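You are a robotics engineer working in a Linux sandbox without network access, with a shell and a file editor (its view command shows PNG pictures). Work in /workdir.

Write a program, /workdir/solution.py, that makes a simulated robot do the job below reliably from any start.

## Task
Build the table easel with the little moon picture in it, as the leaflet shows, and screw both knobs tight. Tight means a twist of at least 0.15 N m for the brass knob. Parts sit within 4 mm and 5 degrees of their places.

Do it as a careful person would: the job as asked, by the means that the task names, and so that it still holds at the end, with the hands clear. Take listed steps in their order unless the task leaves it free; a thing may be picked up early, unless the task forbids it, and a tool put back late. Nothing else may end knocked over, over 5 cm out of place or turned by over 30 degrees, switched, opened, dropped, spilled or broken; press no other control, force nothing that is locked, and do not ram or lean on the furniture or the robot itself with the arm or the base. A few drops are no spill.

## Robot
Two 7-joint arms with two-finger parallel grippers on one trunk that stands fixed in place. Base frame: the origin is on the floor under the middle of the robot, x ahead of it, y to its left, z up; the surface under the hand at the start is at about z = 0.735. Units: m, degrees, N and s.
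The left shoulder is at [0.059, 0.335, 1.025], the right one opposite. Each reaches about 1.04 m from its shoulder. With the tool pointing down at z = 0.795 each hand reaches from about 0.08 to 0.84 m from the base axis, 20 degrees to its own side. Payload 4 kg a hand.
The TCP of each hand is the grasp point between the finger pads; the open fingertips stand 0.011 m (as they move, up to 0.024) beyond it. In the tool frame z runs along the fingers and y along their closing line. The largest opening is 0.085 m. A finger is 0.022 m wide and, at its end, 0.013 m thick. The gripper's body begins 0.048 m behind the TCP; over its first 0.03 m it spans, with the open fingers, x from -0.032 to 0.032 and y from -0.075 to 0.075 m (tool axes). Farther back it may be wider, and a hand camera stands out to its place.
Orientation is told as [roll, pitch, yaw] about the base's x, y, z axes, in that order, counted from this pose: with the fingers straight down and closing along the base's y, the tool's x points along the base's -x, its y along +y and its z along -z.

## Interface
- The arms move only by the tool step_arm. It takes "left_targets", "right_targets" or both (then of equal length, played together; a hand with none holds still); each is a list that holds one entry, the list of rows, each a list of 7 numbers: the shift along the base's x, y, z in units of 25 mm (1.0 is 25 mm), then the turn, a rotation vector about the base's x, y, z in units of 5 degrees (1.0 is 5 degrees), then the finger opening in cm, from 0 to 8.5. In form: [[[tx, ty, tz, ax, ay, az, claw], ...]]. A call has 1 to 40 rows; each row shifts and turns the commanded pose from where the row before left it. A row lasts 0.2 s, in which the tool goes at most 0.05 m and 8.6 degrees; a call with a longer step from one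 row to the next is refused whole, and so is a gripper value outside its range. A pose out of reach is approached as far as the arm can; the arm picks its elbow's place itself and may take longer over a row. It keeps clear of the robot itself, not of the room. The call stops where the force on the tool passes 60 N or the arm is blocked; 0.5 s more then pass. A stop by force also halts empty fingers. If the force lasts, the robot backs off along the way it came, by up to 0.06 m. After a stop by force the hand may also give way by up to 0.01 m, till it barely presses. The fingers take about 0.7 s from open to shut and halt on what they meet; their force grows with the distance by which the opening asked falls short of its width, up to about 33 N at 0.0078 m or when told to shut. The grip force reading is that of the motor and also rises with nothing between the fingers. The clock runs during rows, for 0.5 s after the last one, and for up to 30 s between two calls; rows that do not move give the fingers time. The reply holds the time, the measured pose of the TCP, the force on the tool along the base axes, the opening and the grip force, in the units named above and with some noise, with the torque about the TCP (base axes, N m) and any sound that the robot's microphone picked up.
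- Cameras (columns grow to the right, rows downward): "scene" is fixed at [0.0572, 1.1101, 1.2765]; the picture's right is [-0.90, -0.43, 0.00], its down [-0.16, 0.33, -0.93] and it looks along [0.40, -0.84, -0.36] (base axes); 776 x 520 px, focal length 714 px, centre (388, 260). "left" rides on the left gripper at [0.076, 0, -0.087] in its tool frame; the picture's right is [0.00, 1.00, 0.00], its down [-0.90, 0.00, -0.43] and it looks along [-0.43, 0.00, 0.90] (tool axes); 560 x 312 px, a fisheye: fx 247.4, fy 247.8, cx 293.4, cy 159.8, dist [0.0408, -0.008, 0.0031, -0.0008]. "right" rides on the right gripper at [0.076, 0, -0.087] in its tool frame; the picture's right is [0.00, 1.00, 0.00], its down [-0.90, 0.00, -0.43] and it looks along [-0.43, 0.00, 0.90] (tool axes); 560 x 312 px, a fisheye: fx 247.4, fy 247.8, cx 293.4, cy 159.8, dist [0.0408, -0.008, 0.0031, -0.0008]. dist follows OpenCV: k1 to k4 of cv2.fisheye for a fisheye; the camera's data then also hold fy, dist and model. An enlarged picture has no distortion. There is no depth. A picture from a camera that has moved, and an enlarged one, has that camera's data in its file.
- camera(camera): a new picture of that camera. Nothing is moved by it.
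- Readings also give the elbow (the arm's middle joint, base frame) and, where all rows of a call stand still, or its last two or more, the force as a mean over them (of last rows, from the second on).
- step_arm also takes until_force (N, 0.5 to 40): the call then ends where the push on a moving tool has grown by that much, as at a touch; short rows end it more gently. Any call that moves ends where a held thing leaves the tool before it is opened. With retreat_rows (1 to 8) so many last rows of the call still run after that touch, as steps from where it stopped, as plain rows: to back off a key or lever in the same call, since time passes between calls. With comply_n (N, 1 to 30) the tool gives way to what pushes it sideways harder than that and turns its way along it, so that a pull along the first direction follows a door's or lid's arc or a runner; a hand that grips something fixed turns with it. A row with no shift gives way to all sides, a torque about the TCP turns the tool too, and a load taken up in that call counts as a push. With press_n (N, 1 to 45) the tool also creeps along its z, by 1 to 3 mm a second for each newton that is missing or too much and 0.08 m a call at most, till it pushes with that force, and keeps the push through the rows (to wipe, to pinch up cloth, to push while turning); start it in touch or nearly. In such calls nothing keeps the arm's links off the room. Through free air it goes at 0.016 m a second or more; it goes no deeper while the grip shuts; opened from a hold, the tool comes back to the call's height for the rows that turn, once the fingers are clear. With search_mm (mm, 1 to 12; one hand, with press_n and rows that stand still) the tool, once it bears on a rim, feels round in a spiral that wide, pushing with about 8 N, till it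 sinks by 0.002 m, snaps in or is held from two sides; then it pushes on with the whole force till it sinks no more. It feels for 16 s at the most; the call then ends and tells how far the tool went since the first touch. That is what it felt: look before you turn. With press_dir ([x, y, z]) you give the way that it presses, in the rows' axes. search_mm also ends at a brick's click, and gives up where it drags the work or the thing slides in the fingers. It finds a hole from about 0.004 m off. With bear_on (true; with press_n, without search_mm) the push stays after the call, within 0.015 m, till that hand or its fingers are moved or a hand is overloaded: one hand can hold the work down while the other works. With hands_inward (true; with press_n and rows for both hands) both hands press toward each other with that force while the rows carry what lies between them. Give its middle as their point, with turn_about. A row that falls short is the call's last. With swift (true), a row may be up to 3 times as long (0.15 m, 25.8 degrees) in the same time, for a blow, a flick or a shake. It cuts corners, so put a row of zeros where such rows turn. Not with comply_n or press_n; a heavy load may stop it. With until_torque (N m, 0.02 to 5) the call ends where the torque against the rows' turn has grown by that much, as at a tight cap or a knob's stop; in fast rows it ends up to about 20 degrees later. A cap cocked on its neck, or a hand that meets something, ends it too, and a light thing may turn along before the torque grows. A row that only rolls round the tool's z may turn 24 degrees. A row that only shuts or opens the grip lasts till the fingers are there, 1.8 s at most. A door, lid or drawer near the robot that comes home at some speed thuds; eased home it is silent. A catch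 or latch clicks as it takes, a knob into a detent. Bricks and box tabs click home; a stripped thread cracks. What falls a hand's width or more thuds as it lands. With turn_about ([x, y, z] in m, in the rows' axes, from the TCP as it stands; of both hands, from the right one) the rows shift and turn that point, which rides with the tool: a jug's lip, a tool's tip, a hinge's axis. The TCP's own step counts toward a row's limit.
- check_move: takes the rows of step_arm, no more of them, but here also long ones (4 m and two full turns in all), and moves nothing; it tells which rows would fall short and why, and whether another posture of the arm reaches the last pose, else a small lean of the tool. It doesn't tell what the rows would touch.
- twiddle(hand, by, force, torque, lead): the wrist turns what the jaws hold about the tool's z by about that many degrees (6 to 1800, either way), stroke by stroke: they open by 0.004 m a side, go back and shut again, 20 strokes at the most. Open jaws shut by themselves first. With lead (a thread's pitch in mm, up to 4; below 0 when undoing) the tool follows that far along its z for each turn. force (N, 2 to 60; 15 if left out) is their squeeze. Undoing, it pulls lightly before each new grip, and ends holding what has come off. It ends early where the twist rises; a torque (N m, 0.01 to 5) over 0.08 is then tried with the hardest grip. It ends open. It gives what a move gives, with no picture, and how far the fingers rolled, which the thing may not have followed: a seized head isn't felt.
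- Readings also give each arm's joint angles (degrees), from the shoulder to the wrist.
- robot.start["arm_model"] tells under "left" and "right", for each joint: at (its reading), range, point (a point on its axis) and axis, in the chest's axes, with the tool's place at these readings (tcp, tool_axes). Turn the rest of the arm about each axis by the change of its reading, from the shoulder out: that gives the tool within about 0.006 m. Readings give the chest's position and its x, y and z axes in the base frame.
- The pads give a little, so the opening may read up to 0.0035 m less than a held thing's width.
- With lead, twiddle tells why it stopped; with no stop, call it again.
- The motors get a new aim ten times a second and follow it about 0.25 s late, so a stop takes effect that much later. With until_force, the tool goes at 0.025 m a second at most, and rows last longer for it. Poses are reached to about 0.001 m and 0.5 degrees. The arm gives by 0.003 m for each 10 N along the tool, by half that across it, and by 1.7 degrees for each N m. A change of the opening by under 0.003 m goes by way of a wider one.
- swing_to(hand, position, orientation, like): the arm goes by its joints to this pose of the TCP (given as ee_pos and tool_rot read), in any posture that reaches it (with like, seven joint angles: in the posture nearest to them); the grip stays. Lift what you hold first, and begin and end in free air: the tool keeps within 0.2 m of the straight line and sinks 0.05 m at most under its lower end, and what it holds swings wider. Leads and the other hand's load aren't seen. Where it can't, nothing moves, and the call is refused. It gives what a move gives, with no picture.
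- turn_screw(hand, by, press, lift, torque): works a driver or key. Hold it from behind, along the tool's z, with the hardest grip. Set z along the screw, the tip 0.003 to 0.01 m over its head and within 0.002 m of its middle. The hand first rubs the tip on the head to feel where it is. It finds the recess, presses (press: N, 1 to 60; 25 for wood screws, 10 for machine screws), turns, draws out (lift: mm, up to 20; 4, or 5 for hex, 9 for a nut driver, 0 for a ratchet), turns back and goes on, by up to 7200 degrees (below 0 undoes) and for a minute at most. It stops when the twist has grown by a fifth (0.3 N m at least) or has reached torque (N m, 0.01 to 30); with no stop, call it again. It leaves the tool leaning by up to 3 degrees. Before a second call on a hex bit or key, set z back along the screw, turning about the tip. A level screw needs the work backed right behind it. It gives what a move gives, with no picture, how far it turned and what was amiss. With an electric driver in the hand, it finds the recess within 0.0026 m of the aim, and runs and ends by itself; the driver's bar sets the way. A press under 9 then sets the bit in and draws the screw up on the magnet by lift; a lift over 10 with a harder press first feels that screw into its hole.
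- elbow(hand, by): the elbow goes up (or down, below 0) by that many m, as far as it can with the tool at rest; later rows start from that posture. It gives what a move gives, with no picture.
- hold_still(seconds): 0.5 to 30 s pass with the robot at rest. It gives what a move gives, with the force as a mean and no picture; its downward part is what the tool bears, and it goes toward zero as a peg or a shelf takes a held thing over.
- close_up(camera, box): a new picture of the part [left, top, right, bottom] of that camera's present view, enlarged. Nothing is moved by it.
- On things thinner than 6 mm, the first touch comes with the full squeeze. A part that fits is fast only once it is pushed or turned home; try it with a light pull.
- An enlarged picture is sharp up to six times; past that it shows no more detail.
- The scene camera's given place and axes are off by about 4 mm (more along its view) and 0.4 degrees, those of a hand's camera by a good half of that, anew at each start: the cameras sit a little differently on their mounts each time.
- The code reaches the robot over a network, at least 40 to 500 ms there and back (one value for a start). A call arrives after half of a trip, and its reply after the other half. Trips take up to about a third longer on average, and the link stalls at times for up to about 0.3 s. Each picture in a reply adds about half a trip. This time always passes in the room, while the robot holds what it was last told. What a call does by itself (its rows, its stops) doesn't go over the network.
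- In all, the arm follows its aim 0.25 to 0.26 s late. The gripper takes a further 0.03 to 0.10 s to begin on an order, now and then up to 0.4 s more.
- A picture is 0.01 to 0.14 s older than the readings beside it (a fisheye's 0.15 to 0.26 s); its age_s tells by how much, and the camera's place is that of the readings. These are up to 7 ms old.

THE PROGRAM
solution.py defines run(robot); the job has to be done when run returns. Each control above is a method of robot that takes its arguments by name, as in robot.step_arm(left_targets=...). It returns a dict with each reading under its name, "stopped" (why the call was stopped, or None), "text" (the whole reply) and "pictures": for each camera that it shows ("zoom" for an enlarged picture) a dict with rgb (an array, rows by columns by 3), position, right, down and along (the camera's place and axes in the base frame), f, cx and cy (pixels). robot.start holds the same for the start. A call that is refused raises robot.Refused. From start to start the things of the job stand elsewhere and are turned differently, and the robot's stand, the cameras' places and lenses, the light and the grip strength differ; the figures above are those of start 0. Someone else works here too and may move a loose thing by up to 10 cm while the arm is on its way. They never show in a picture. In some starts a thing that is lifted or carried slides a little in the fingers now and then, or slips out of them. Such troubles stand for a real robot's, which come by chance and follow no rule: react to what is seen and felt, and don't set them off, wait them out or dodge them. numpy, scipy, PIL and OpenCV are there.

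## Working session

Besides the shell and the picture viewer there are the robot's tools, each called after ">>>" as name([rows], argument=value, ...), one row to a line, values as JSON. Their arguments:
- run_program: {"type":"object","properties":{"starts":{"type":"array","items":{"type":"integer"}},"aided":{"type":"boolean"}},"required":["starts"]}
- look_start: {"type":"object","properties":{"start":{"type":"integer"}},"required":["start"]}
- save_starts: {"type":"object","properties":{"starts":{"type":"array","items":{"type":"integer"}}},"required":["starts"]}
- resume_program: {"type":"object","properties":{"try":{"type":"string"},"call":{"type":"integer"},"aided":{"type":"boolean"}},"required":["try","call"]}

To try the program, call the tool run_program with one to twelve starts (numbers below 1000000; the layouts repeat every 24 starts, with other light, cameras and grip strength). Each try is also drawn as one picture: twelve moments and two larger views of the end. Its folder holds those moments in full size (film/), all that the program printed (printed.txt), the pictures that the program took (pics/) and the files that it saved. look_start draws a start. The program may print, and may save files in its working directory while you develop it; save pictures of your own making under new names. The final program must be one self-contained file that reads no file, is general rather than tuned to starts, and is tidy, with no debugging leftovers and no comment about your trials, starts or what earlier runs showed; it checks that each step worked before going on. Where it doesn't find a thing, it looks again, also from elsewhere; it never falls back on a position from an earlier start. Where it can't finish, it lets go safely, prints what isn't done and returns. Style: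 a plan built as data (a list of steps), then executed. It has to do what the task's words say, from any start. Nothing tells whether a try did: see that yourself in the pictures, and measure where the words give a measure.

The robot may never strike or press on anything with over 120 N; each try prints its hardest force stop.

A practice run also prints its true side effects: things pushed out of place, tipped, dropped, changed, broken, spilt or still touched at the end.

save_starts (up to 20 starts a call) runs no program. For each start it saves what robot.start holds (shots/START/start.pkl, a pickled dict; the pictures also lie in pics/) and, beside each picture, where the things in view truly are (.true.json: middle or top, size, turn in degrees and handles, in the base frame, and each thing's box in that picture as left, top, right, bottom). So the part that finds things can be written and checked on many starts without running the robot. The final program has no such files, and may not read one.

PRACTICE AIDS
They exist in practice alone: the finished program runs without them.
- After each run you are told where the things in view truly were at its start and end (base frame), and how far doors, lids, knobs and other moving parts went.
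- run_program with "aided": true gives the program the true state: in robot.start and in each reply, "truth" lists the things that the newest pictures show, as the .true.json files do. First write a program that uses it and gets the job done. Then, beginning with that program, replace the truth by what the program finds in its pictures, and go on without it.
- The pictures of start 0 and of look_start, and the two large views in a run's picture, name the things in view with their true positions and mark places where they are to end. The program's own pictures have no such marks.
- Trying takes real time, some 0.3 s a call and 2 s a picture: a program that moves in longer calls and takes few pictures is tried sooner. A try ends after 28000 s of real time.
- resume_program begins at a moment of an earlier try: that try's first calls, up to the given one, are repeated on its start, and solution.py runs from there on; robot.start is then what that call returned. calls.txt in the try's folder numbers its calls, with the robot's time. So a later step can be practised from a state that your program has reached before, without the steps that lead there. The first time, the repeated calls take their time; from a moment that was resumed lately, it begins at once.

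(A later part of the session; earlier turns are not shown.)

```bash
cd /workdir; ls; ls src dev runs | head -150; wc -l src/*; cat /tmp/a.txt | head -80; cat /tmp/b.txt | head -80
```

```text
__pycache__
build.sh
dev
pics
runs
shots
solution.py
src
start0
dev:
c1.py
c2.py
catch.py
ds.py
e1.py
e2.py
e3.py
e4.py
e5.py
fin.py
g1.py
iktest.py
k1.py
k2.py
k3.py
kall.sh
kin.py
lay.py
lib.py
meas.py
meas2.py
meas3.py
mont.py
p1.pkl
p2.py
p3.py
p4.py
p5.py
p6.py
ph.py
plan_view.py
prof.py
rl.py
show.py
src_v3
src_v4a
sub.py
t1.py
t2.py
t3.py
t4.py
t5.py
t6.py
t7.py
t8.py
t9.py
tail.py
tr.sh
tw.py
u1.py
u2.py
u3.py
u4.py
u5.py
u6.py
u7.py
u8.py
u9.py
v1.py
v1b.py
v2.py
v3.py
v4.py
w6.py
why.py
why2.py
whyh.py
xlib.py

runs:
002_start0
003_start0
004_start0
005_start0
006_start0
007_start0
008_start7
008_start8
009_start1
009_start11
009_start12
009_start13
009_start15
009_start17
009_start19
009_start2
009_start3
009_start4
009_start5
009_start6
010_start19
010_start4
011_start1
012_start1
013_start11
013_start7
014_start7
015_start7
016_start11
016_start7
017_start11
018_start11
019_start11
020_start11
021_start11
022_start11
023_start11
024_start11
025_start27
025_start28
025_start31
025_start35
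026_start24
026_start25
026_start26
026_start29
026_start30
026_start32
026_start36
026_start37
026_start39
026_start41
026_start43
026_start51
027_start30
028_start24
028_start25
028_start26
028_start28
028_start29
028_start30
028_start32
028_start36
028_start37
028_start41
028_start43
028_start51

src:
10_geometry.py
20_shapes.py
25_vision.py
30_arms.py
40_workplace.py
50_handling.py
60_finding.py
70_mounting.py
80_plan.py
   168 src/10_geometry.py
   213 src/20_shapes.py
   279 src/25_vision.py
   226 src/30_arms.py
   344 src/40_workplace.py
   365 src/50_handling.py
   206 src/60_finding.py
   308 src/70_mounting.py
   156 src/80_plan.py
  2265 total
28 57 mast off-1 e0 11 0.71 best 4 0.52 6 col1.0 4
28 99 mast off-1 e0 11 0.79 best 10 0.72 -3 col1.0 8
28 127 mast off-1 e0 12 0.86 best 11 0.78 -2 col1.0 8
28 165 ledg off-0 e0 22 0.90 best 10 0.69 10 col1.0 4
28 188 ledg off-0 e0 22 0.90 best 10 0.68 10 col1.0 4
24 60 mast off1 e0 10 0.74 best 5 0.54 6 col1.0 4
24 103 mast off1 e0 14 0.94 best 7 0.66 2 col1.0 4
24 124 mast off0 e0 14 0.82 best 4 0.49 8 col1.0 4
24 147 mast off1 e0 13 0.71 best 6 0.60 5 col1.0 8
24 189 ledg off-0 e0 23 0.94 best 10 0.68 10 col1.0 4
24 252 pict off0 e0 7 0.56 best 7 0.57 7 col-1.0 8
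24 293 top  off1 e0 17 0.98 best 8 0.69 10 col1.0 4
24 316 top  off0 e0 19 0.96 best 9 0.76 10 col1.0 4
25 76 mast off-1 e0 10 0.77 best 9 0.69 -3 col1.0 4
25 102 mast off-0 e0 11 0.79 best 9 0.68 -3 col1.0 4
25 141 mast off-2 e0 11 0.79 best 10 0.72 -3 col1.0 8
25 181 ledg off-1 e0 24 0.94 best 11 0.69 10 col1.0 4
25 208 ledg off-0 e0 25 0.96 best 11 0.69 10 col1.0 4
25 268 pict off-1 e0 8 0.59 best 6 0.55 -3 col-1.0 8
25 312 top  off-1 e0 33 0.97 best 7 0.67 10 col1.0 8
26 85 mast off-0 e0 10 0.81 best 2 0.40 -4 col1.0 4
26 130 mast off-0 e0 8 0.66 best 2 0.31 -6 col1.0 4
26 154 mast off1 e0 10 0.74 best 9 0.67 2 col0.9 8
26 192 ledg off0 e0 24 0.94 best 10 0.68 10 col1.0 4
26 261 pict off1 e0 7 0.57 best 6 0.55 -3 col-1.0 8
26 301 top  off0 e0 20 0.96 best 7 0.66 -10 col1.0 4
29 119 mast off0 e0 7 0.64 best 4 0.52 9 col1.0 4
29 160 mast off1 e0 11 0.87 best 5 0.53 3 col1.0 4
29 181 mast off0 e0 9 0.69 best 1 0.29 7 col1.0 4
29 219 ledg off-1 e0 22 0.91 best 10 0.69 10 col1.0 4
29 278 pict off-1 e0 7 0.53 best 6 0.50 3 col-1.0 6
29 318 top  off1 e0 21 0.98 best 7 0.66 -10 col1.0 4
30 86 mast off-0 e0 12 0.75 best 4 0.48 5 col1.0 4
30 126 mast off-0 e0 10 0.74 best 9 0.66 -2 col1.0 4
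30 163 ledg off-0 e0 23 0.94 best 11 0.69 -10 col1.0 4
30 187 ledg off-0 e0 24 0.95 best 10 0.68 -10 col1.0 4
30 248 pict off-1 e0 6 0.52 best 8 0.74 -3 col-1.0 8
30 283 top  off0 e0 21 0.99 best 7 0.67 -10 col1.0 4
32 81 mast off1 e0 9 0.66 best 10 0.71 -3 col1.0 6
32 118 mast off1 e0 9 0.73 best 6 0.56 3 col1.0 4
32 140 mast off-0 e0 9 0.65 best 10 0.72 -3 col1.0 6
32 164 mast off0 e0 9 0.67 best 10 0.72 -3 col1.0 6
32 202 ledg off1 e0 23 0.94 best 11 0.70 10 col1.0 4
32 242 pict off0 e0 8 0.58 best 7 0.54 -2 col-1.0 8
32 278 top  off0 e0 22 0.99 best 7 0.66 -10 col1.0 4
36 80 mast off1 e0 12 0.86 best 11 0.78 -3 col1.0 8
36 120 mast off2 e0 9 0.79 best 7 0.62 4 col1.0 4
36 141 mast off0 e0 12 0.86 best 11 0.78 -3 col1.0 8
36 176 ledg off-1 e0 23 0.92 best 10 0.68 10 col1.0 4
36 214 pict off-1 e0 7 0.56 best 7 0.55 2 col-1.0 8
36 249 top  off-0 e0 21 0.97 best 7 0.67 -10 col1.0 4
37 79 mast off1 e0 13 0.82 best 5 0.56 6 col1.0 4
37 118 mast off0 e0 11 0.79 best 10 0.70 -3 col1.0 4
37 158 ledg off0 e0 23 0.93 best 9 0.66 -10 col1.0 4
37 224 pict off0 e0 8 0.58 best 8 0.60 -7 col-1.0 8
37 260 top  off-0 e0 22 0.99 best 7 0.66 10 col1.0 4
41 58 mast off1 e0 7 0.65 best 5 0.53 6 col1.0 4
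41 108 mast off1 e0 15 0.83 best 5 0.54 5 col1.0 4
41 149 mast off1 e0 16 0.83 best 5 0.52 7 col1.0 4
41 190 ledg off-1 e0 25 0.96 best 12 0.73 -10 col1.0 4
41 281 pict off1 e0 8 0.57 best 7 0.58 4 col-1.0 8
41 317 top  off-0 e0 15 0.85 best 6 0.65 10 col1.0 4
41 340 top  off-0 e0 20 0.99 best 8 0.71 -10 col1.0 4
43 85 mast off1 e0 13 0.81 best 4 0.43 7 col1.0 4
43 128 mast off87 e0 -5 0.16 best 5 0.45 9 col0.5 8
51 59 mast off-0 e0 10 0.73 best 9 0.70 -3 col1.0 4
51 98 mast off1 e0 10 0.80 best 10 0.74 -3 col1.0 8
51 157 ledg off-0 e0 24 0.95 best 9 0.65 10 col1.0 4
51 194 pict off-1 e0 13 0.99 best 8 0.66 3 col-1.0 6
51 231 top  off0 e0 10 0.68 best 6 0.64 -10 col1.0 4
```

```bash
cd /workdir; cat build.sh; cat dev/tail.py; cat src/10_geometry.py src/20_shapes.py
```

```text
#!/bin/bash
# build.sh [dev] [extra python lines]
cd /workdir; cat src/*.py > solution.py
if [ "$1" = dev ]; then cat dev/tail.py >> solution.py; shift; for l in "$@"; do echo "$l" >> solution.py; done; fi
python3 -m py_compile solution.py


# ================= development wrapper =================
import pickle, sys, time, traceback, io, glob, os, warnings
warnings.filterwarnings('ignore', message='Gimbal')
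_RESUME = None  # (run folder, checkpoint name)
_run = run
class _P(pickle.Pickler):
    def persistent_id(s, o):
        if isinstance(o, Shape): return ('shape', o.name)
        if isinstance(o, _Log): return ('robot',)
        if isinstance(o, np.ndarray) and o.shape == (4, 4):
            for i, f in enumerate(FITTINGS.values()):
                for j, p in enumerate(f.places):
                    if p is o: return ('place', i, j)
        if isinstance(o, (Part, Arm, Workplace, Boxes, View)): return None
    def reducer_override(s, o):
        return NotImplemented
class _U(pickle.Unpickler):
    def find_class(s, m, n):
        return globals()[n] if n in ('Part', 'Arm', 'Workplace', 'Boxes', 'View', 'Grip', 'Move') else super().find_class(m, n)
    def persistent_load(s, p):
        if p[0] == 'shape': return next(v for v in globals().values() if isinstance(v, Shape) and v.name == p[1])
        if p[0] == 'robot': return _state['robot']
        return list(FITTINGS.values())[p[1]].places[p[2]]
_state = {}
def _note(*a):
    with open('trace.txt', 'a') as f: print(*a, file=f)
def _fmt(pose):
    return '(%.1f %.1f %.1f | %.1f %.1f %.1f)' % (*(pose[:3, 3] * 1e3), *Rotation.from_matrix(pose[:3, :3]).as_euler('xyz', degrees=True))
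class _Log:
    def __init__(s, robot, start=None, n=0):
        s.r, s.start, s.Refused, s.n, s.clock, s.truth = robot, start or robot.start, robot.Refused, n, 0, None
    def __getattr__(s, name):
        def call(**k):
            s.n += 1
            who = '/'.join(f.name for f in traceback.extract_stack()[-7:-1] if f.name not in ('order', 'call', '<lambda>', 'run', '_run', 'wrapped'))
            try: r = getattr(s.r, name)(**k)
            except s.Refused as e:
                _note(s.n, name, 'REFUSED', e, who); raise
            s.clock = r.get('clock', s.clock)
            opts = {a: (np.round(v, 3).tolist() if not isinstance(v, str) else v) for a, v in k.items() if 'targets' not in a}
            line = ''
            for h in ('left', 'right'):
                if (h + '_targets' in k or k.get('hand') == h) and h + '_ee_pos' in r:
                    line += ' %s n%d p%s r%s F%s T%s w%.1f' % (h[0].upper(), len(k.get(h + '_targets', [[]])[0]), np.round(np.array(r[h + '_ee_pos']) * 1e3, 1).tolist(), r[h + '_tool_rot'], r[h + '_ft_force'], r[h + '_wrist_torque'], r[h + '_gripper_width'] * 1e3)
            extra = [l for l in r['text'].split('\n') if not l.startswith(("left_", "right_", "clock", "chest", "truth", "stopped")) and 'joints allow' not in l and 'as far as the arm can: row 1' not in l and l.strip()] if name not in ('close_up', 'camera') else ''
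            _note(s.n, 't%.1f' % s.clock, name, opts or '', line, 'STOP[%s]' % r['stopped'].replace('the force on the tool changed by as much as was asked', 'touch').replace('; the commanded pose now lies on the row\'s line, as far along as the tool got', '').replace('stopped in ', '').replace('; the commanded pose is now the measured one', '') if r.get('stopped') else '', str(extra)[:400] if extra else '', '<%s>' % who)
            if name in ('close_up', 'camera') and r.get('truth'):
                s.truth = r['truth']
                with open('truth.pkl', 'ab') as f: pickle.dump((s.n, r['truth']), f)
            return r
        return call
_refit = Workplace.refit
def wrapped(self, part, views, *a, **k):
    before = part.pose
    ok = _refit(self, part, views, *a, **k)
    sh = [round(float(support(self.whole(part), part.pose, [v], self.screens(part))[1]), 2) for v in views[-4:]]
    _note('   refit', part.shape.name, round(float(ok), 2) or False, _fmt(part.pose), 'moved', _fmt(inverse(before) @ part.pose), sh)
    with open('fits.pkl', 'ab') as f:
        pickle.dump(dict(n=self.robot.n, name=part.shape.name, ok=ok, before=before, pose=part.pose, views=[(v.n, v.mount.copy(), v.blockers.poses, v.blockers.halves) for v in views],
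                         parts=[(p.shape.name, p.pose) for p in self.parts], k=self.parts.index(part) if part in self.parts else -1), f)
    return ok
Workplace.refit = wrapped
_picture = Workplace.picture
def _pic(self, arm, *a, **k):
    v = _picture(self, arm, *a, **k); v.n = self.robot.n
    with open('view%d.pkl' % v.n, 'wb') as f:
        pickle.dump(dict(n=v.n, arm=arm.name, given=v.given, focal=v.focal, centre=v.centre, jpg=cv2.imencode('.jpg', _state['rgb'], [cv2.IMWRITE_JPEG_QUALITY, 97, cv2.IMWRITE_JPEG_SAMPLING_FACTOR, cv2.IMWRITE_JPEG_SAMPLING_FACTOR_444])[1], blockers=(v.blockers.poses, v.blockers.halves), mount=arm.mount.copy(),
                         parts=[(p.shape.name, p.pose) for p in self.parts]), f)
    return v
Workplace.picture = _pic
_vinit = View.__init__
def _vi(self, picture, *a):
    _state['rgb'] = picture['rgb']; _vinit(self, picture, *a)
View.__init__ = _vi
_sits = sits
def sits(work, part, in_base, views):
    ok = _sits(work, part, in_base, views)
    target, tilt = work.one(BASE).pose @ in_base, 0.02 if part.shape is KNOB else 2
    pose = fit(part.shape, target, views, work.screens(part), spread=(2, 2, 3, tilt, tilt, tilt), pivot=target @ frame(part.shape.middle), windows=MEDIUM)
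    _note('   sits', part.shape.name, ok, _fmt(inverse(target @ frame(part.shape.middle)) @ pose @ frame(part.shape.middle)), [round(float(support(part.shape, pose, [v], work.screens(part), 1.0)[1]), 2) for v in views])
    return ok
_search_anyhow = search_anyhow
def search_anyhow(work, part, views, *a):
    t0 = time.process_time(); pose = _search_anyhow(work, part, views, *a)
    _note('   anyhow', part.shape.name, [v.n for v in views], pose is not None and (_fmt(pose), part.shape.laid(pose)[0], part.shape.lies_flat(pose), [round(float(support(part.shape, pose, [v], work.screens(part), 0.8)[1]), 2) for v in views]), 'cpu%.0f' % (time.process_time() - t0))
    return pose
_pick_up = pick_up
def pick_up(work, move):
    _note('   MOVE', move.part.shape.name, move.arm.name, 'grip', _fmt(move.grip.pose), 'from', _fmt(move.part.pose), 'to', _fmt(move.target), 'mount' if move.place is not None else 'SHIFT')
    return _pick_up(work, move)
def _checkpointed(k, step):
    def action(work, *a):
        _note('==', k, step.words, 'call', work.robot.n, 'cpu%.0f' % time.process_time())
        try:
            state = dict(work.__dict__); state.pop('views', None)
            sys.modules.setdefault(Part.__module__, type(sys)('m')).__dict__.update({c.__name__: c for c in (Part, Arm, Workplace, Boxes, View, Grip, Move)})
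            with open('cp%d.pkl' % work.robot.n, 'wb') as f: _P(f).dump((k, state, work.robot.start))
        except Exception as e: _note('no checkpoint', repr(e))
        try: return step.action(work, *a)
        except Exception as e:
            _note('!! TROUBLE' if isinstance(e, Trouble) else '!! TROUBLE CRASH ' + traceback.format_exc(), e, '/'.join(f.name for f in traceback.extract_tb(e.__traceback__)[1:])); raise
        finally:
            for p in work.parts: _note('     ', p.shape.name, _fmt(p.pose), 'placed' if p.place is not None else '', 'lost' if p.lost else '')
    return step._replace(action=action)
def run(robot):
    global PLAN, Workplace
    np.set_printoptions(suppress=True, linewidth=200, precision=3)
    steps = [_checkpointed(k, s) for k, s in enumerate(PLAN)]
    log = _state['robot'] = _Log(robot)
    if _RESUME:
        with open('%s/cp%d.pkl' % _RESUME, 'rb') as f: _, state, log.start = _U(f).load()
        log.n = _RESUME[1]
        def init(self, robot): self.__dict__.update(state); self.views = []; _FIX(self)
        Workplace.__init__ = init
    PLAN[:] = steps[:_LAST]
    if _EXP:
        def exp(work):
            r = work.robot.hold_still(seconds=0.5)
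            for a in work.arms: a.read(r); a.aim = a.pose; a.claw = min(OPEN, a.width)
            _state['done'] = True; _EXP(work)
        PLAN[:] = [Step('experiment', exp, (), lambda w: 'done' in _state)]
    try: _run(log)
    except Exception:
        print(sys.exc_info()[1], '/'.join('%s:%d' % (f.name, f.lineno) for f in traceback.extract_tb(sys.exc_info()[2])[3:]))
    _note('END t', log.clock, 'calls', log.n, 'cpu', time.process_time())
_LAST = None
_FIX = lambda work: None
_EXP = None
"""Build the table easel with the moon picture in it and screw both knobs tight.

The hand cameras find every part by fitting its edges; each move is simulated for reach and
clearance before it is made. PLAN, at the end of the file, lists the steps.
Units are metres, degrees and newtons; a pose is a 4 x 4 matrix in the base frame.
"""
import copy
import functools
import itertools
from collections import Counter, namedtuple
from contextlib import contextmanager

import cv2
import numpy as np
from scipy.spatial.transform import Rotation

MM = 0.001
X, Y, Z = np.eye(3)
TABLE_Z = 0.735


class Trouble(Exception):
    """A step did not work out; it may be tried again."""


def first(results):
    """The first result that is one, or None."""
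    return next(filter(None, results), None)


# ---------------------------------------------------------------- geometry

def unit(v):
    return v / (np.linalg.norm(v, axis=-1, keepdims=True) + 1e-12)


def cross(a, b):
    return a[..., [1, 2, 0]] * b[..., [2, 0, 1]] - a[..., [2, 0, 1]] * b[..., [1, 2, 0]]


def wrap(angle):
    return (angle + 180.0) % 360.0 - 180.0


def rodrigues(vector):
    return cv2.Rodrigues(np.asarray(vector, float))[0]


def rotation_vector(matrix):
    return Rotation.from_matrix(matrix[:3, :3]).as_rotvec()


def frame(position=(0, 0, 0), axes=None):
    pose = np.eye(4)
    pose[:3, 3] = position
    if axes is not None:
        pose[:3, :3] = axes
    return pose


def shift(x=0.0, y=0.0, z=0.0):
    return frame((x, y, z))


def spin(axis, angle):
    return frame(axes=rodrigues(np.radians(angle) * axis))


def inverse(pose):
    return frame(-pose[:3, 3] @ pose[:3, :3], pose[:3, :3].T)


def apply(pose, points):
    return np.asarray(points) @ pose[:3, :3].T + pose[:3, 3]


def on_table(x, y, yaw):
    return shift(x, y, TABLE_Z) @ spin(Z, yaw)


def heading(direction):
    return np.degrees(np.arctan2(direction[1], direction[0]))


def distance(a, b):
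    return np.linalg.norm(a[:3, 3] - b[:3, 3])


def angle_between(a, b):
    return np.degrees(np.arccos(np.clip(((a[:3, :3] * b[:3, :3]).sum() - 1) / 2, -1, 1)))


def tilt_between(a, b):
    """The angle between two directions."""
    return np.degrees(np.arccos(np.clip(a @ b, -1, 1)))


def about(point, change):
    """The same change of pose, with its turn made about a point."""
    return frame(point) @ change @ frame(-np.asarray(point))


def tipping(a, b):
    """The least turn that brings one direction onto another."""
    return spin(unit(cross(a, b)), tilt_between(a, b))


class Boxes:
    """A set of oriented boxes, for clearance and for lines of sight."""

    def __init__(self, poses=(), halves=()):
        self.poses = np.reshape(np.asarray(poses, float), (-1, 4, 4))
        self.halves = np.reshape(np.asarray(halves, float), (-1, 3))

    @classmethod
    def spans(cls, *spans):
        """Boxes along the axes, each given as (x0, x1, y0, y1, z0, z1) in mm."""
        ends = np.reshape(np.array(spans, float), (-1, 3, 2)) * MM
        return cls([frame(middle) for middle in ends.mean(2)], np.abs(ends[..., 1] - ends[..., 0]) / 2)

    @classmethod
    def join(cls, sets):
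        sets = [cls(), *sets]
        return cls(np.concatenate([s.poses for s in sets]), np.concatenate([s.halves for s in sets]))

    def __add__(self, other):
        return Boxes.join([self, other])

    def at(self, pose):
        return Boxes(pose @ self.poses, self.halves)

    def grown(self, by):
        return Boxes(self.poses, np.maximum(self.halves + by, 1e-5))

    def corners(self):
        signs = np.array(list(itertools.product((-1, 1), repeat=3)))
        local = signs * self.halves[:, None]
        return local @ self.poses[:, :3, :3].transpose(0, 2, 1) + self.poses[:, None, :3, 3]

    def gap(self, other, enough=0.05):
        """The least separation of the two sets, below 0 where they overlap, at most `enough`."""
        offset = self.poses[None, :, :3, 3] - other.poses[:, None, :3, 3]
        outside = np.maximum(np.abs(offset @ other.poses[:, :3, :3]) - other.halves[:, None], 0)
        j, i = np.nonzero(outside ** 2 @ np.ones(3) < (np.linalg.norm(self.halves, axis=1) + enough) ** 2)
        if not len(i):
            return enough
        a, b = self.poses[i, :3, :3].transpose(0, 2, 1), other.poses[j, :3, :3].transpose(0, 2, 1)
        crossed = cross(a[:, :, None], b[:, None]).reshape(-1, 9, 3)
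        crossed = np.where(np.linalg.norm(crossed, axis=2, keepdims=True) > 1e-3, unit(crossed), a[:, :1])
        axes = np.concatenate([a, b, crossed], axis=1).transpose(0, 2, 1)
        apart = (np.abs(offset[j, i][:, None] @ axes) - self.halves[i][:, None] @ np.abs(a @ axes)
                 - other.halves[j][:, None] @ np.abs(b @ axes))
        return min(enough, apart[:, 0].max(1).min())

    def contain(self, points):
        local = (points[None] - self.poses[:, None, :3, 3]) @ self.poses[:, :3, :3]
        return (np.abs(local) < self.halves[:, None]).all(2).any(0)

    def hide(self, points, eye):
        """For each point, whether a box lies between it and the eye."""
        axes = self.poses[:, :3, :3]
        start = (points[None] - self.poses[:, None, :3, 3]) @ axes
        way = (eye - points)[None] @ axes + 1e-12
        low, high = (-self.halves[:, None] - start) / way, (self.halves[:, None] - start) / way
        enter, leave = np.minimum(low, high).max(2), np.maximum(low, high).min(2)
        return ((enter < leave) & (leave > 0) & (enter < 1)).any(0)


# ---------------------------------------------------------------- the parts and their edges

GRAZING = 0.12
SEAT = shift(z=0.0495) @ spin(X, -10)
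MAST_X = (-0.05, 0.05)
MAST_LENGTH = 0.158
STUD_LENGTH = 0.022
SOCKET_DEPTH = 0.035
PLATE = 0.012
ALL_ROUND = range(0, 360, 30)


def edge(a, b, one, other, rounding=0.0, count=None):
    """Samples along an edge: point, tangent, the normals of both faces, and (rounding, 0, 0)."""
    count = count or max(2, round(np.sqrt(np.linalg.norm(b - a) / MM)))
    return np.array([[a + (b - a) * (k + 1) / (count + 1), unit(b - a), one, other, rounding * X]
                     for k in range(count)])


def box_edges(boxes, rounding=0.0):
    """The outer edges of a set of boxes."""
    found = []
    for pose, half in zip(boxes.poses, boxes.halves):
        for k, s, t in itertools.product(range(3), (-1, 1), (-1, 1)):
            along, one, other = np.roll(pose[:3, :3].T, -k, axis=0)
            length, out, up = np.roll(half, -k)
            middle = pose[:3, 3] + s * out * one + t * up * other
            found.append(edge(middle - length * along, middle + length * along, s * one, t * other, rounding * MM))
    found = np.concatenate(found)
    aside = 0.3 * MM * (found[:, 2] - found[:, 3])
    return found[~(boxes.contain(found[:, 0] + aside) | boxes.contain(found[:, 0] - aside))]


def figure(pose, corners, count=None):
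    """The rim of a hole or a painted figure in the xy plane of a pose; corners in mm."""
    points, normal = apply(pose, np.c_[corners, np.zeros(len(corners))] * MM), pose[:3, 2]
    return np.concatenate([edge(a, b, normal, normal, count=count) for a, b in zip(points, np.roll(points, 1, 0))])


def square(pose, side):
    return figure(pose, np.array([(-1, -1), (1, -1), (1, 1), (-1, 1)]) * side / 2)


def circle(pose, radius, count=16):
    angles = np.arange(count) * 2 * np.pi / count
    return figure(pose, np.c_[np.cos(angles), np.sin(angles)] * radius / np.cos(np.pi / count), 1)


def turned(rings, count=48):
    """Samples on a smooth round surface; a ring is (radius, height, tilt of its normal)."""
    found = []
    for (radius, height, tilt), angle in itertools.product(rings, np.arange(count) * 2 * np.pi / count):
        outward = np.array([np.cos(angle), np.sin(angle), 0])
        normal = outward * np.cos(np.radians(tilt)) + Z * np.sin(np.radians(tilt))
        found.append([(radius * outward + height * Z) * MM, 0 * X, normal, normal, 0 * X])
    return np.array(found)


def pale_wood(hue, saturation, brightness):
    return ((hue > 20) & (hue < 80) & (saturation > 0.13)) | (brightness > 1.3)


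def dark_wood(hue, saturation, brightness):
    return (hue < 32) & (saturation > 0.13)


def brass(hue, saturation, brightness):
    return (hue > 32) & (hue < 60) & (saturation > 0.5)


class Shape:
    """A rigid thing: its boxes, edges and colour, and its broad piece that shows from above.

    `rests` are the ways it can lie, each with the number of quarter turns that bring it to the first, its
    usual one. After any of the `spins` about its z it looks the same.
    """

    def __init__(self, name, boxes, edges, colour=None, rests=((0, np.eye(4)),), spins=(0,), inset=0.9):
        self.name, self.boxes, self.edges = name, boxes, np.concatenate(edges)
        self.colour, self.rests, self.spins = colour, rests, spins
        self.rest, self.top = rests[0][1], (self, np.eye(4))
        self.inner = boxes.grown(-inset * MM)
        self.core = (self.inner.corners()[0] + self.inner.poses[0, :3, 3]) / 2
        self.middle, self.lengthwise = self.core.mean(0), np.eye(3)[boxes.halves[0].argmax()]

    def laid(self, pose):
        """The nearest way to rest on the table: its number of quarter turns, and the pose."""
        turns, rest = max(((turns, rest @ spin(Z, angle)) for turns, rest in self.rests for angle in self.spins),
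                          key=lambda way: way[1][2, :3] @ pose[2, :3] - 0.01 * abs(TABLE_Z + way[1][2, 3] - pose[2, 3]))
        level = pose @ about(self.middle, tipping(rest[2, :3], pose[2, :3]))
        return turns, shift(z=TABLE_Z + rest[2, 3] - level[2, 3]) @ level

    def near(self, a, b, metres, degrees):
        """Whether two poses of the thing are about the same."""
        turn = tilt_between(a[:3, 2], b[:3, 2]) if len(self.spins) > 1 else angle_between(a, b)
        return turn < degrees and np.linalg.norm(apply(a, self.middle) - apply(b, self.middle)) < metres

    def lies_flat(self, pose):
        return self.near(pose, self.laid(pose)[1], 2 * MM, 4)

    def carrying(self, riders):
        """This shape with others fixed to it, each given with its pose in this one's frame."""
        whole = copy.copy(self)
        for shape, pose in riders:
            edges = shape.edges.copy()
            edges[:, :4] = edges[:, :4] @ pose[:3, :3].T
            edges[:, 0] += pose[:3, 3]
            whole.edges = np.concatenate([whole.edges, edges])
            whole.boxes, whole.inner = whole.boxes + shape.boxes.at(pose), whole.inner + shape.inner.at(pose)
            if shape.boxes.halves[0, 0] > 0.05 and pose[2, 3] > whole.top[1][2, 3]:
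                whole.top = shape, pose
        return whole

    def outline(self, eye):
        """Points and tangents of the edges that show from an eye, in the thing's own frame."""
        points, tangents, one, other, rounding = self.edges.transpose(1, 0, 2)
        sight = unit(eye - points)
        facing = np.array([(one * sight).sum(1), (other * sight).sum(1)])
        smooth = ~tangents.any(1)
        shown = np.where(smooth, np.abs(facing[0] - 0.02) < 0.07, facing.max(0) > GRAZING)
        tangents = np.where(smooth[:, None], unit(np.cross(one, sight)), tangents)
        rim = unit(np.cross(tangents, sight))
        rim *= np.sign((rim * (one + other)).sum(1, keepdims=True))
        bulge = np.where(facing.min(0)[:, None] < GRAZING, rim, unit(one + other))
        points = points + rounding[:, :1] * (bulge - one - other)
        shown[shown] = ~self.inner.hide(points[shown], eye)
        return points[shown], tangents[shown]


def resting(boxes, *ways):
    """Rests on the table, from their numbers of quarter turns and their orientations."""
    return [(turns, shift(z=-boxes.at(turn).corners()[..., 2].min()) @ turn) for turns, turn in ways]


def slat_rests(boxes, overturned):
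    """A slat is righted by way of standing it on one end."""
    return resting(boxes, (0, np.eye(4)), (2, spin(X, overturned)), (2, spin(X, 90)), (2, spin(X, -90)),
                   (1, spin(Y, 90)), (1, spin(Y, -90)))


def base_shape():
    block = Boxes.spans((-75, 75, -17, 17, -40, 0)).at(SEAT)
    feet = Boxes.spans((-79, -53, -49, 81, 0, 11), (53, 79, -49, 81, 0, 11))
    bevels = box_edges(feet, 2.2)
    sockets = [square(SEAT @ shift(x), 14.4) for x in MAST_X]
    return Shape('base', block + feet, [box_edges(block), bevels[bevels[:, 0, 2] > MM], *sockets], pale_wood)


def mast_shape():
    wood, stud = Boxes.spans((-7, 7, -7, 7, 0, 158)), Boxes.spans((-2.5, 2.5, -2.5, 2.5, 158, 180))
    edges = box_edges(wood, 2.0)
    edges[edges[:, 1, 2] != 0, 4] = 0
    thread = turned([(3, height, 0) for height in range(161, 175, 3)])
    return Shape('mast', wood + stud, [edges, thread], pale_wood, resting(wood, (0, spin(Y, 90))), (0, 90, 180, 270))


def ledge_shape():
    boxes = Boxes.spans((-85, 85, -29, 14, 0, 12), (-85, 85, -29, -24, 12, 18))
    holes = [square(shift(x, 0, PLATE), 15.2) for x in MAST_X]
    return Shape('ledge', boxes, [box_edges(boxes), *holes], dark_wood, slat_rests(boxes, 189))


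def bar_shape():
    boxes = Boxes.spans((-70, 70, -29, 14, 6, 18), (-70, 70, -29, -24, 0, 6), (-70, 70, 9, 14, 0, 6))
    holes = [circle(shift(x, 0, 0.018), 4) for x in MAST_X]
    return Shape('top bar', boxes, [box_edges(boxes), *holes], pale_wood, slat_rests(boxes, 180))


def picture_shape(thickness=15.0, moon_radii=(11.9, 16.4)):
    boxes = Boxes.spans((-75, 75, -thickness / 2, thickness / 2, 0, 110))
    moon = [circle(shift(-0.042, -0.0075, 0.0812) @ spin(X, 90), radius) for radius in moon_radii]
    return Shape('picture', boxes, [box_edges(boxes), *moon], rests=[(0, shift(z=0.008))] + resting(
        boxes, (0, np.eye(4)), (1, spin(X, -90)), (1, spin(X, 90))))


def holder_shape():
    boxes = Boxes.spans((-40, 40, -35, 35, 0, 8), (-40, 40, -18, -9, 8, 30), (-40, 40, 9, 18, 8, 30))
    return Shape('picture holder', boxes, [box_edges(boxes)])


def knob_shape():
    side = [(12.6, height, 0) for height in (2, 5, 8, 11)] + [(12.6, 12, tilt) for tilt in range(7, 36, 7)]
    dome = [(16.2 * np.cos(a), 1.8 + 16.2 * np.sin(a), np.degrees(a)) for a in np.radians(range(39, 86, 7))]
    foot, shoulder = circle(np.eye(4), 12.6, 24), circle(shift(z=0.012), 12.6, 24)
    foot[:, 2], foot[:, 3] = unit(foot[:, 0]), -Z
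    shoulder[:, 2] = shoulder[:, 3] = foot[:, 2]
    rests = (0, np.eye(4)), (1, shift(z=0.0128) @ spin(Y, 90)), (2, shift(z=0.018) @ spin(Y, 180))
    return Shape('knob', Boxes.spans((-12, 12, -12, 12, 0, 18)), [turned(side + dome), foot, shoulder], brass,
                 rests, ALL_ROUND, inset=3.5)


def leaflet_shape():
    face = spin(X, -29.5) @ spin(X, 90)
    boxes = Boxes.spans((-210, 210, 0, 302, -5, 0)).at(face) + Boxes.spans(
        (-210, 210, 150, 193, 0, 262), (-210, 210, 100, 150, 0, 170), (-210, 210, 50, 100, 0, 82))
    panels = [figure(face, [(x, y), (x + 101, y), (x + 101, y + 132), (x, y + 132)], 4)
              for x in (-202, -101, 0, 101) for y in (9, 141)]
    border = figure(face, [(-210, 0), (210, 0), (210, 302), (-210, 302)], 20)
    return Shape('leaflet', boxes, [border, *panels])


def table_shape():
    """The table's top, from its front edge on, with the wall and the window sill behind it."""
    boxes = Boxes.spans((0, 440, -900, 1200, -60, 0), (440, 600, -900, 1200, -60, 1200),
                        (372, 440, -900, 1200, 108, 146))
    return Shape('table', boxes, [edge(-0.4 * Y, 0.5 * Y, Z, -X, count=90)])


BASE, MAST, LEDGE, BAR = base_shape(), mast_shape(), ledge_shape(), bar_shape()
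PICTURE, HOLDER, KNOB = picture_shape(), holder_shape(), knob_shape()
LEAFLET, TABLE = leaflet_shape(), table_shape()
```

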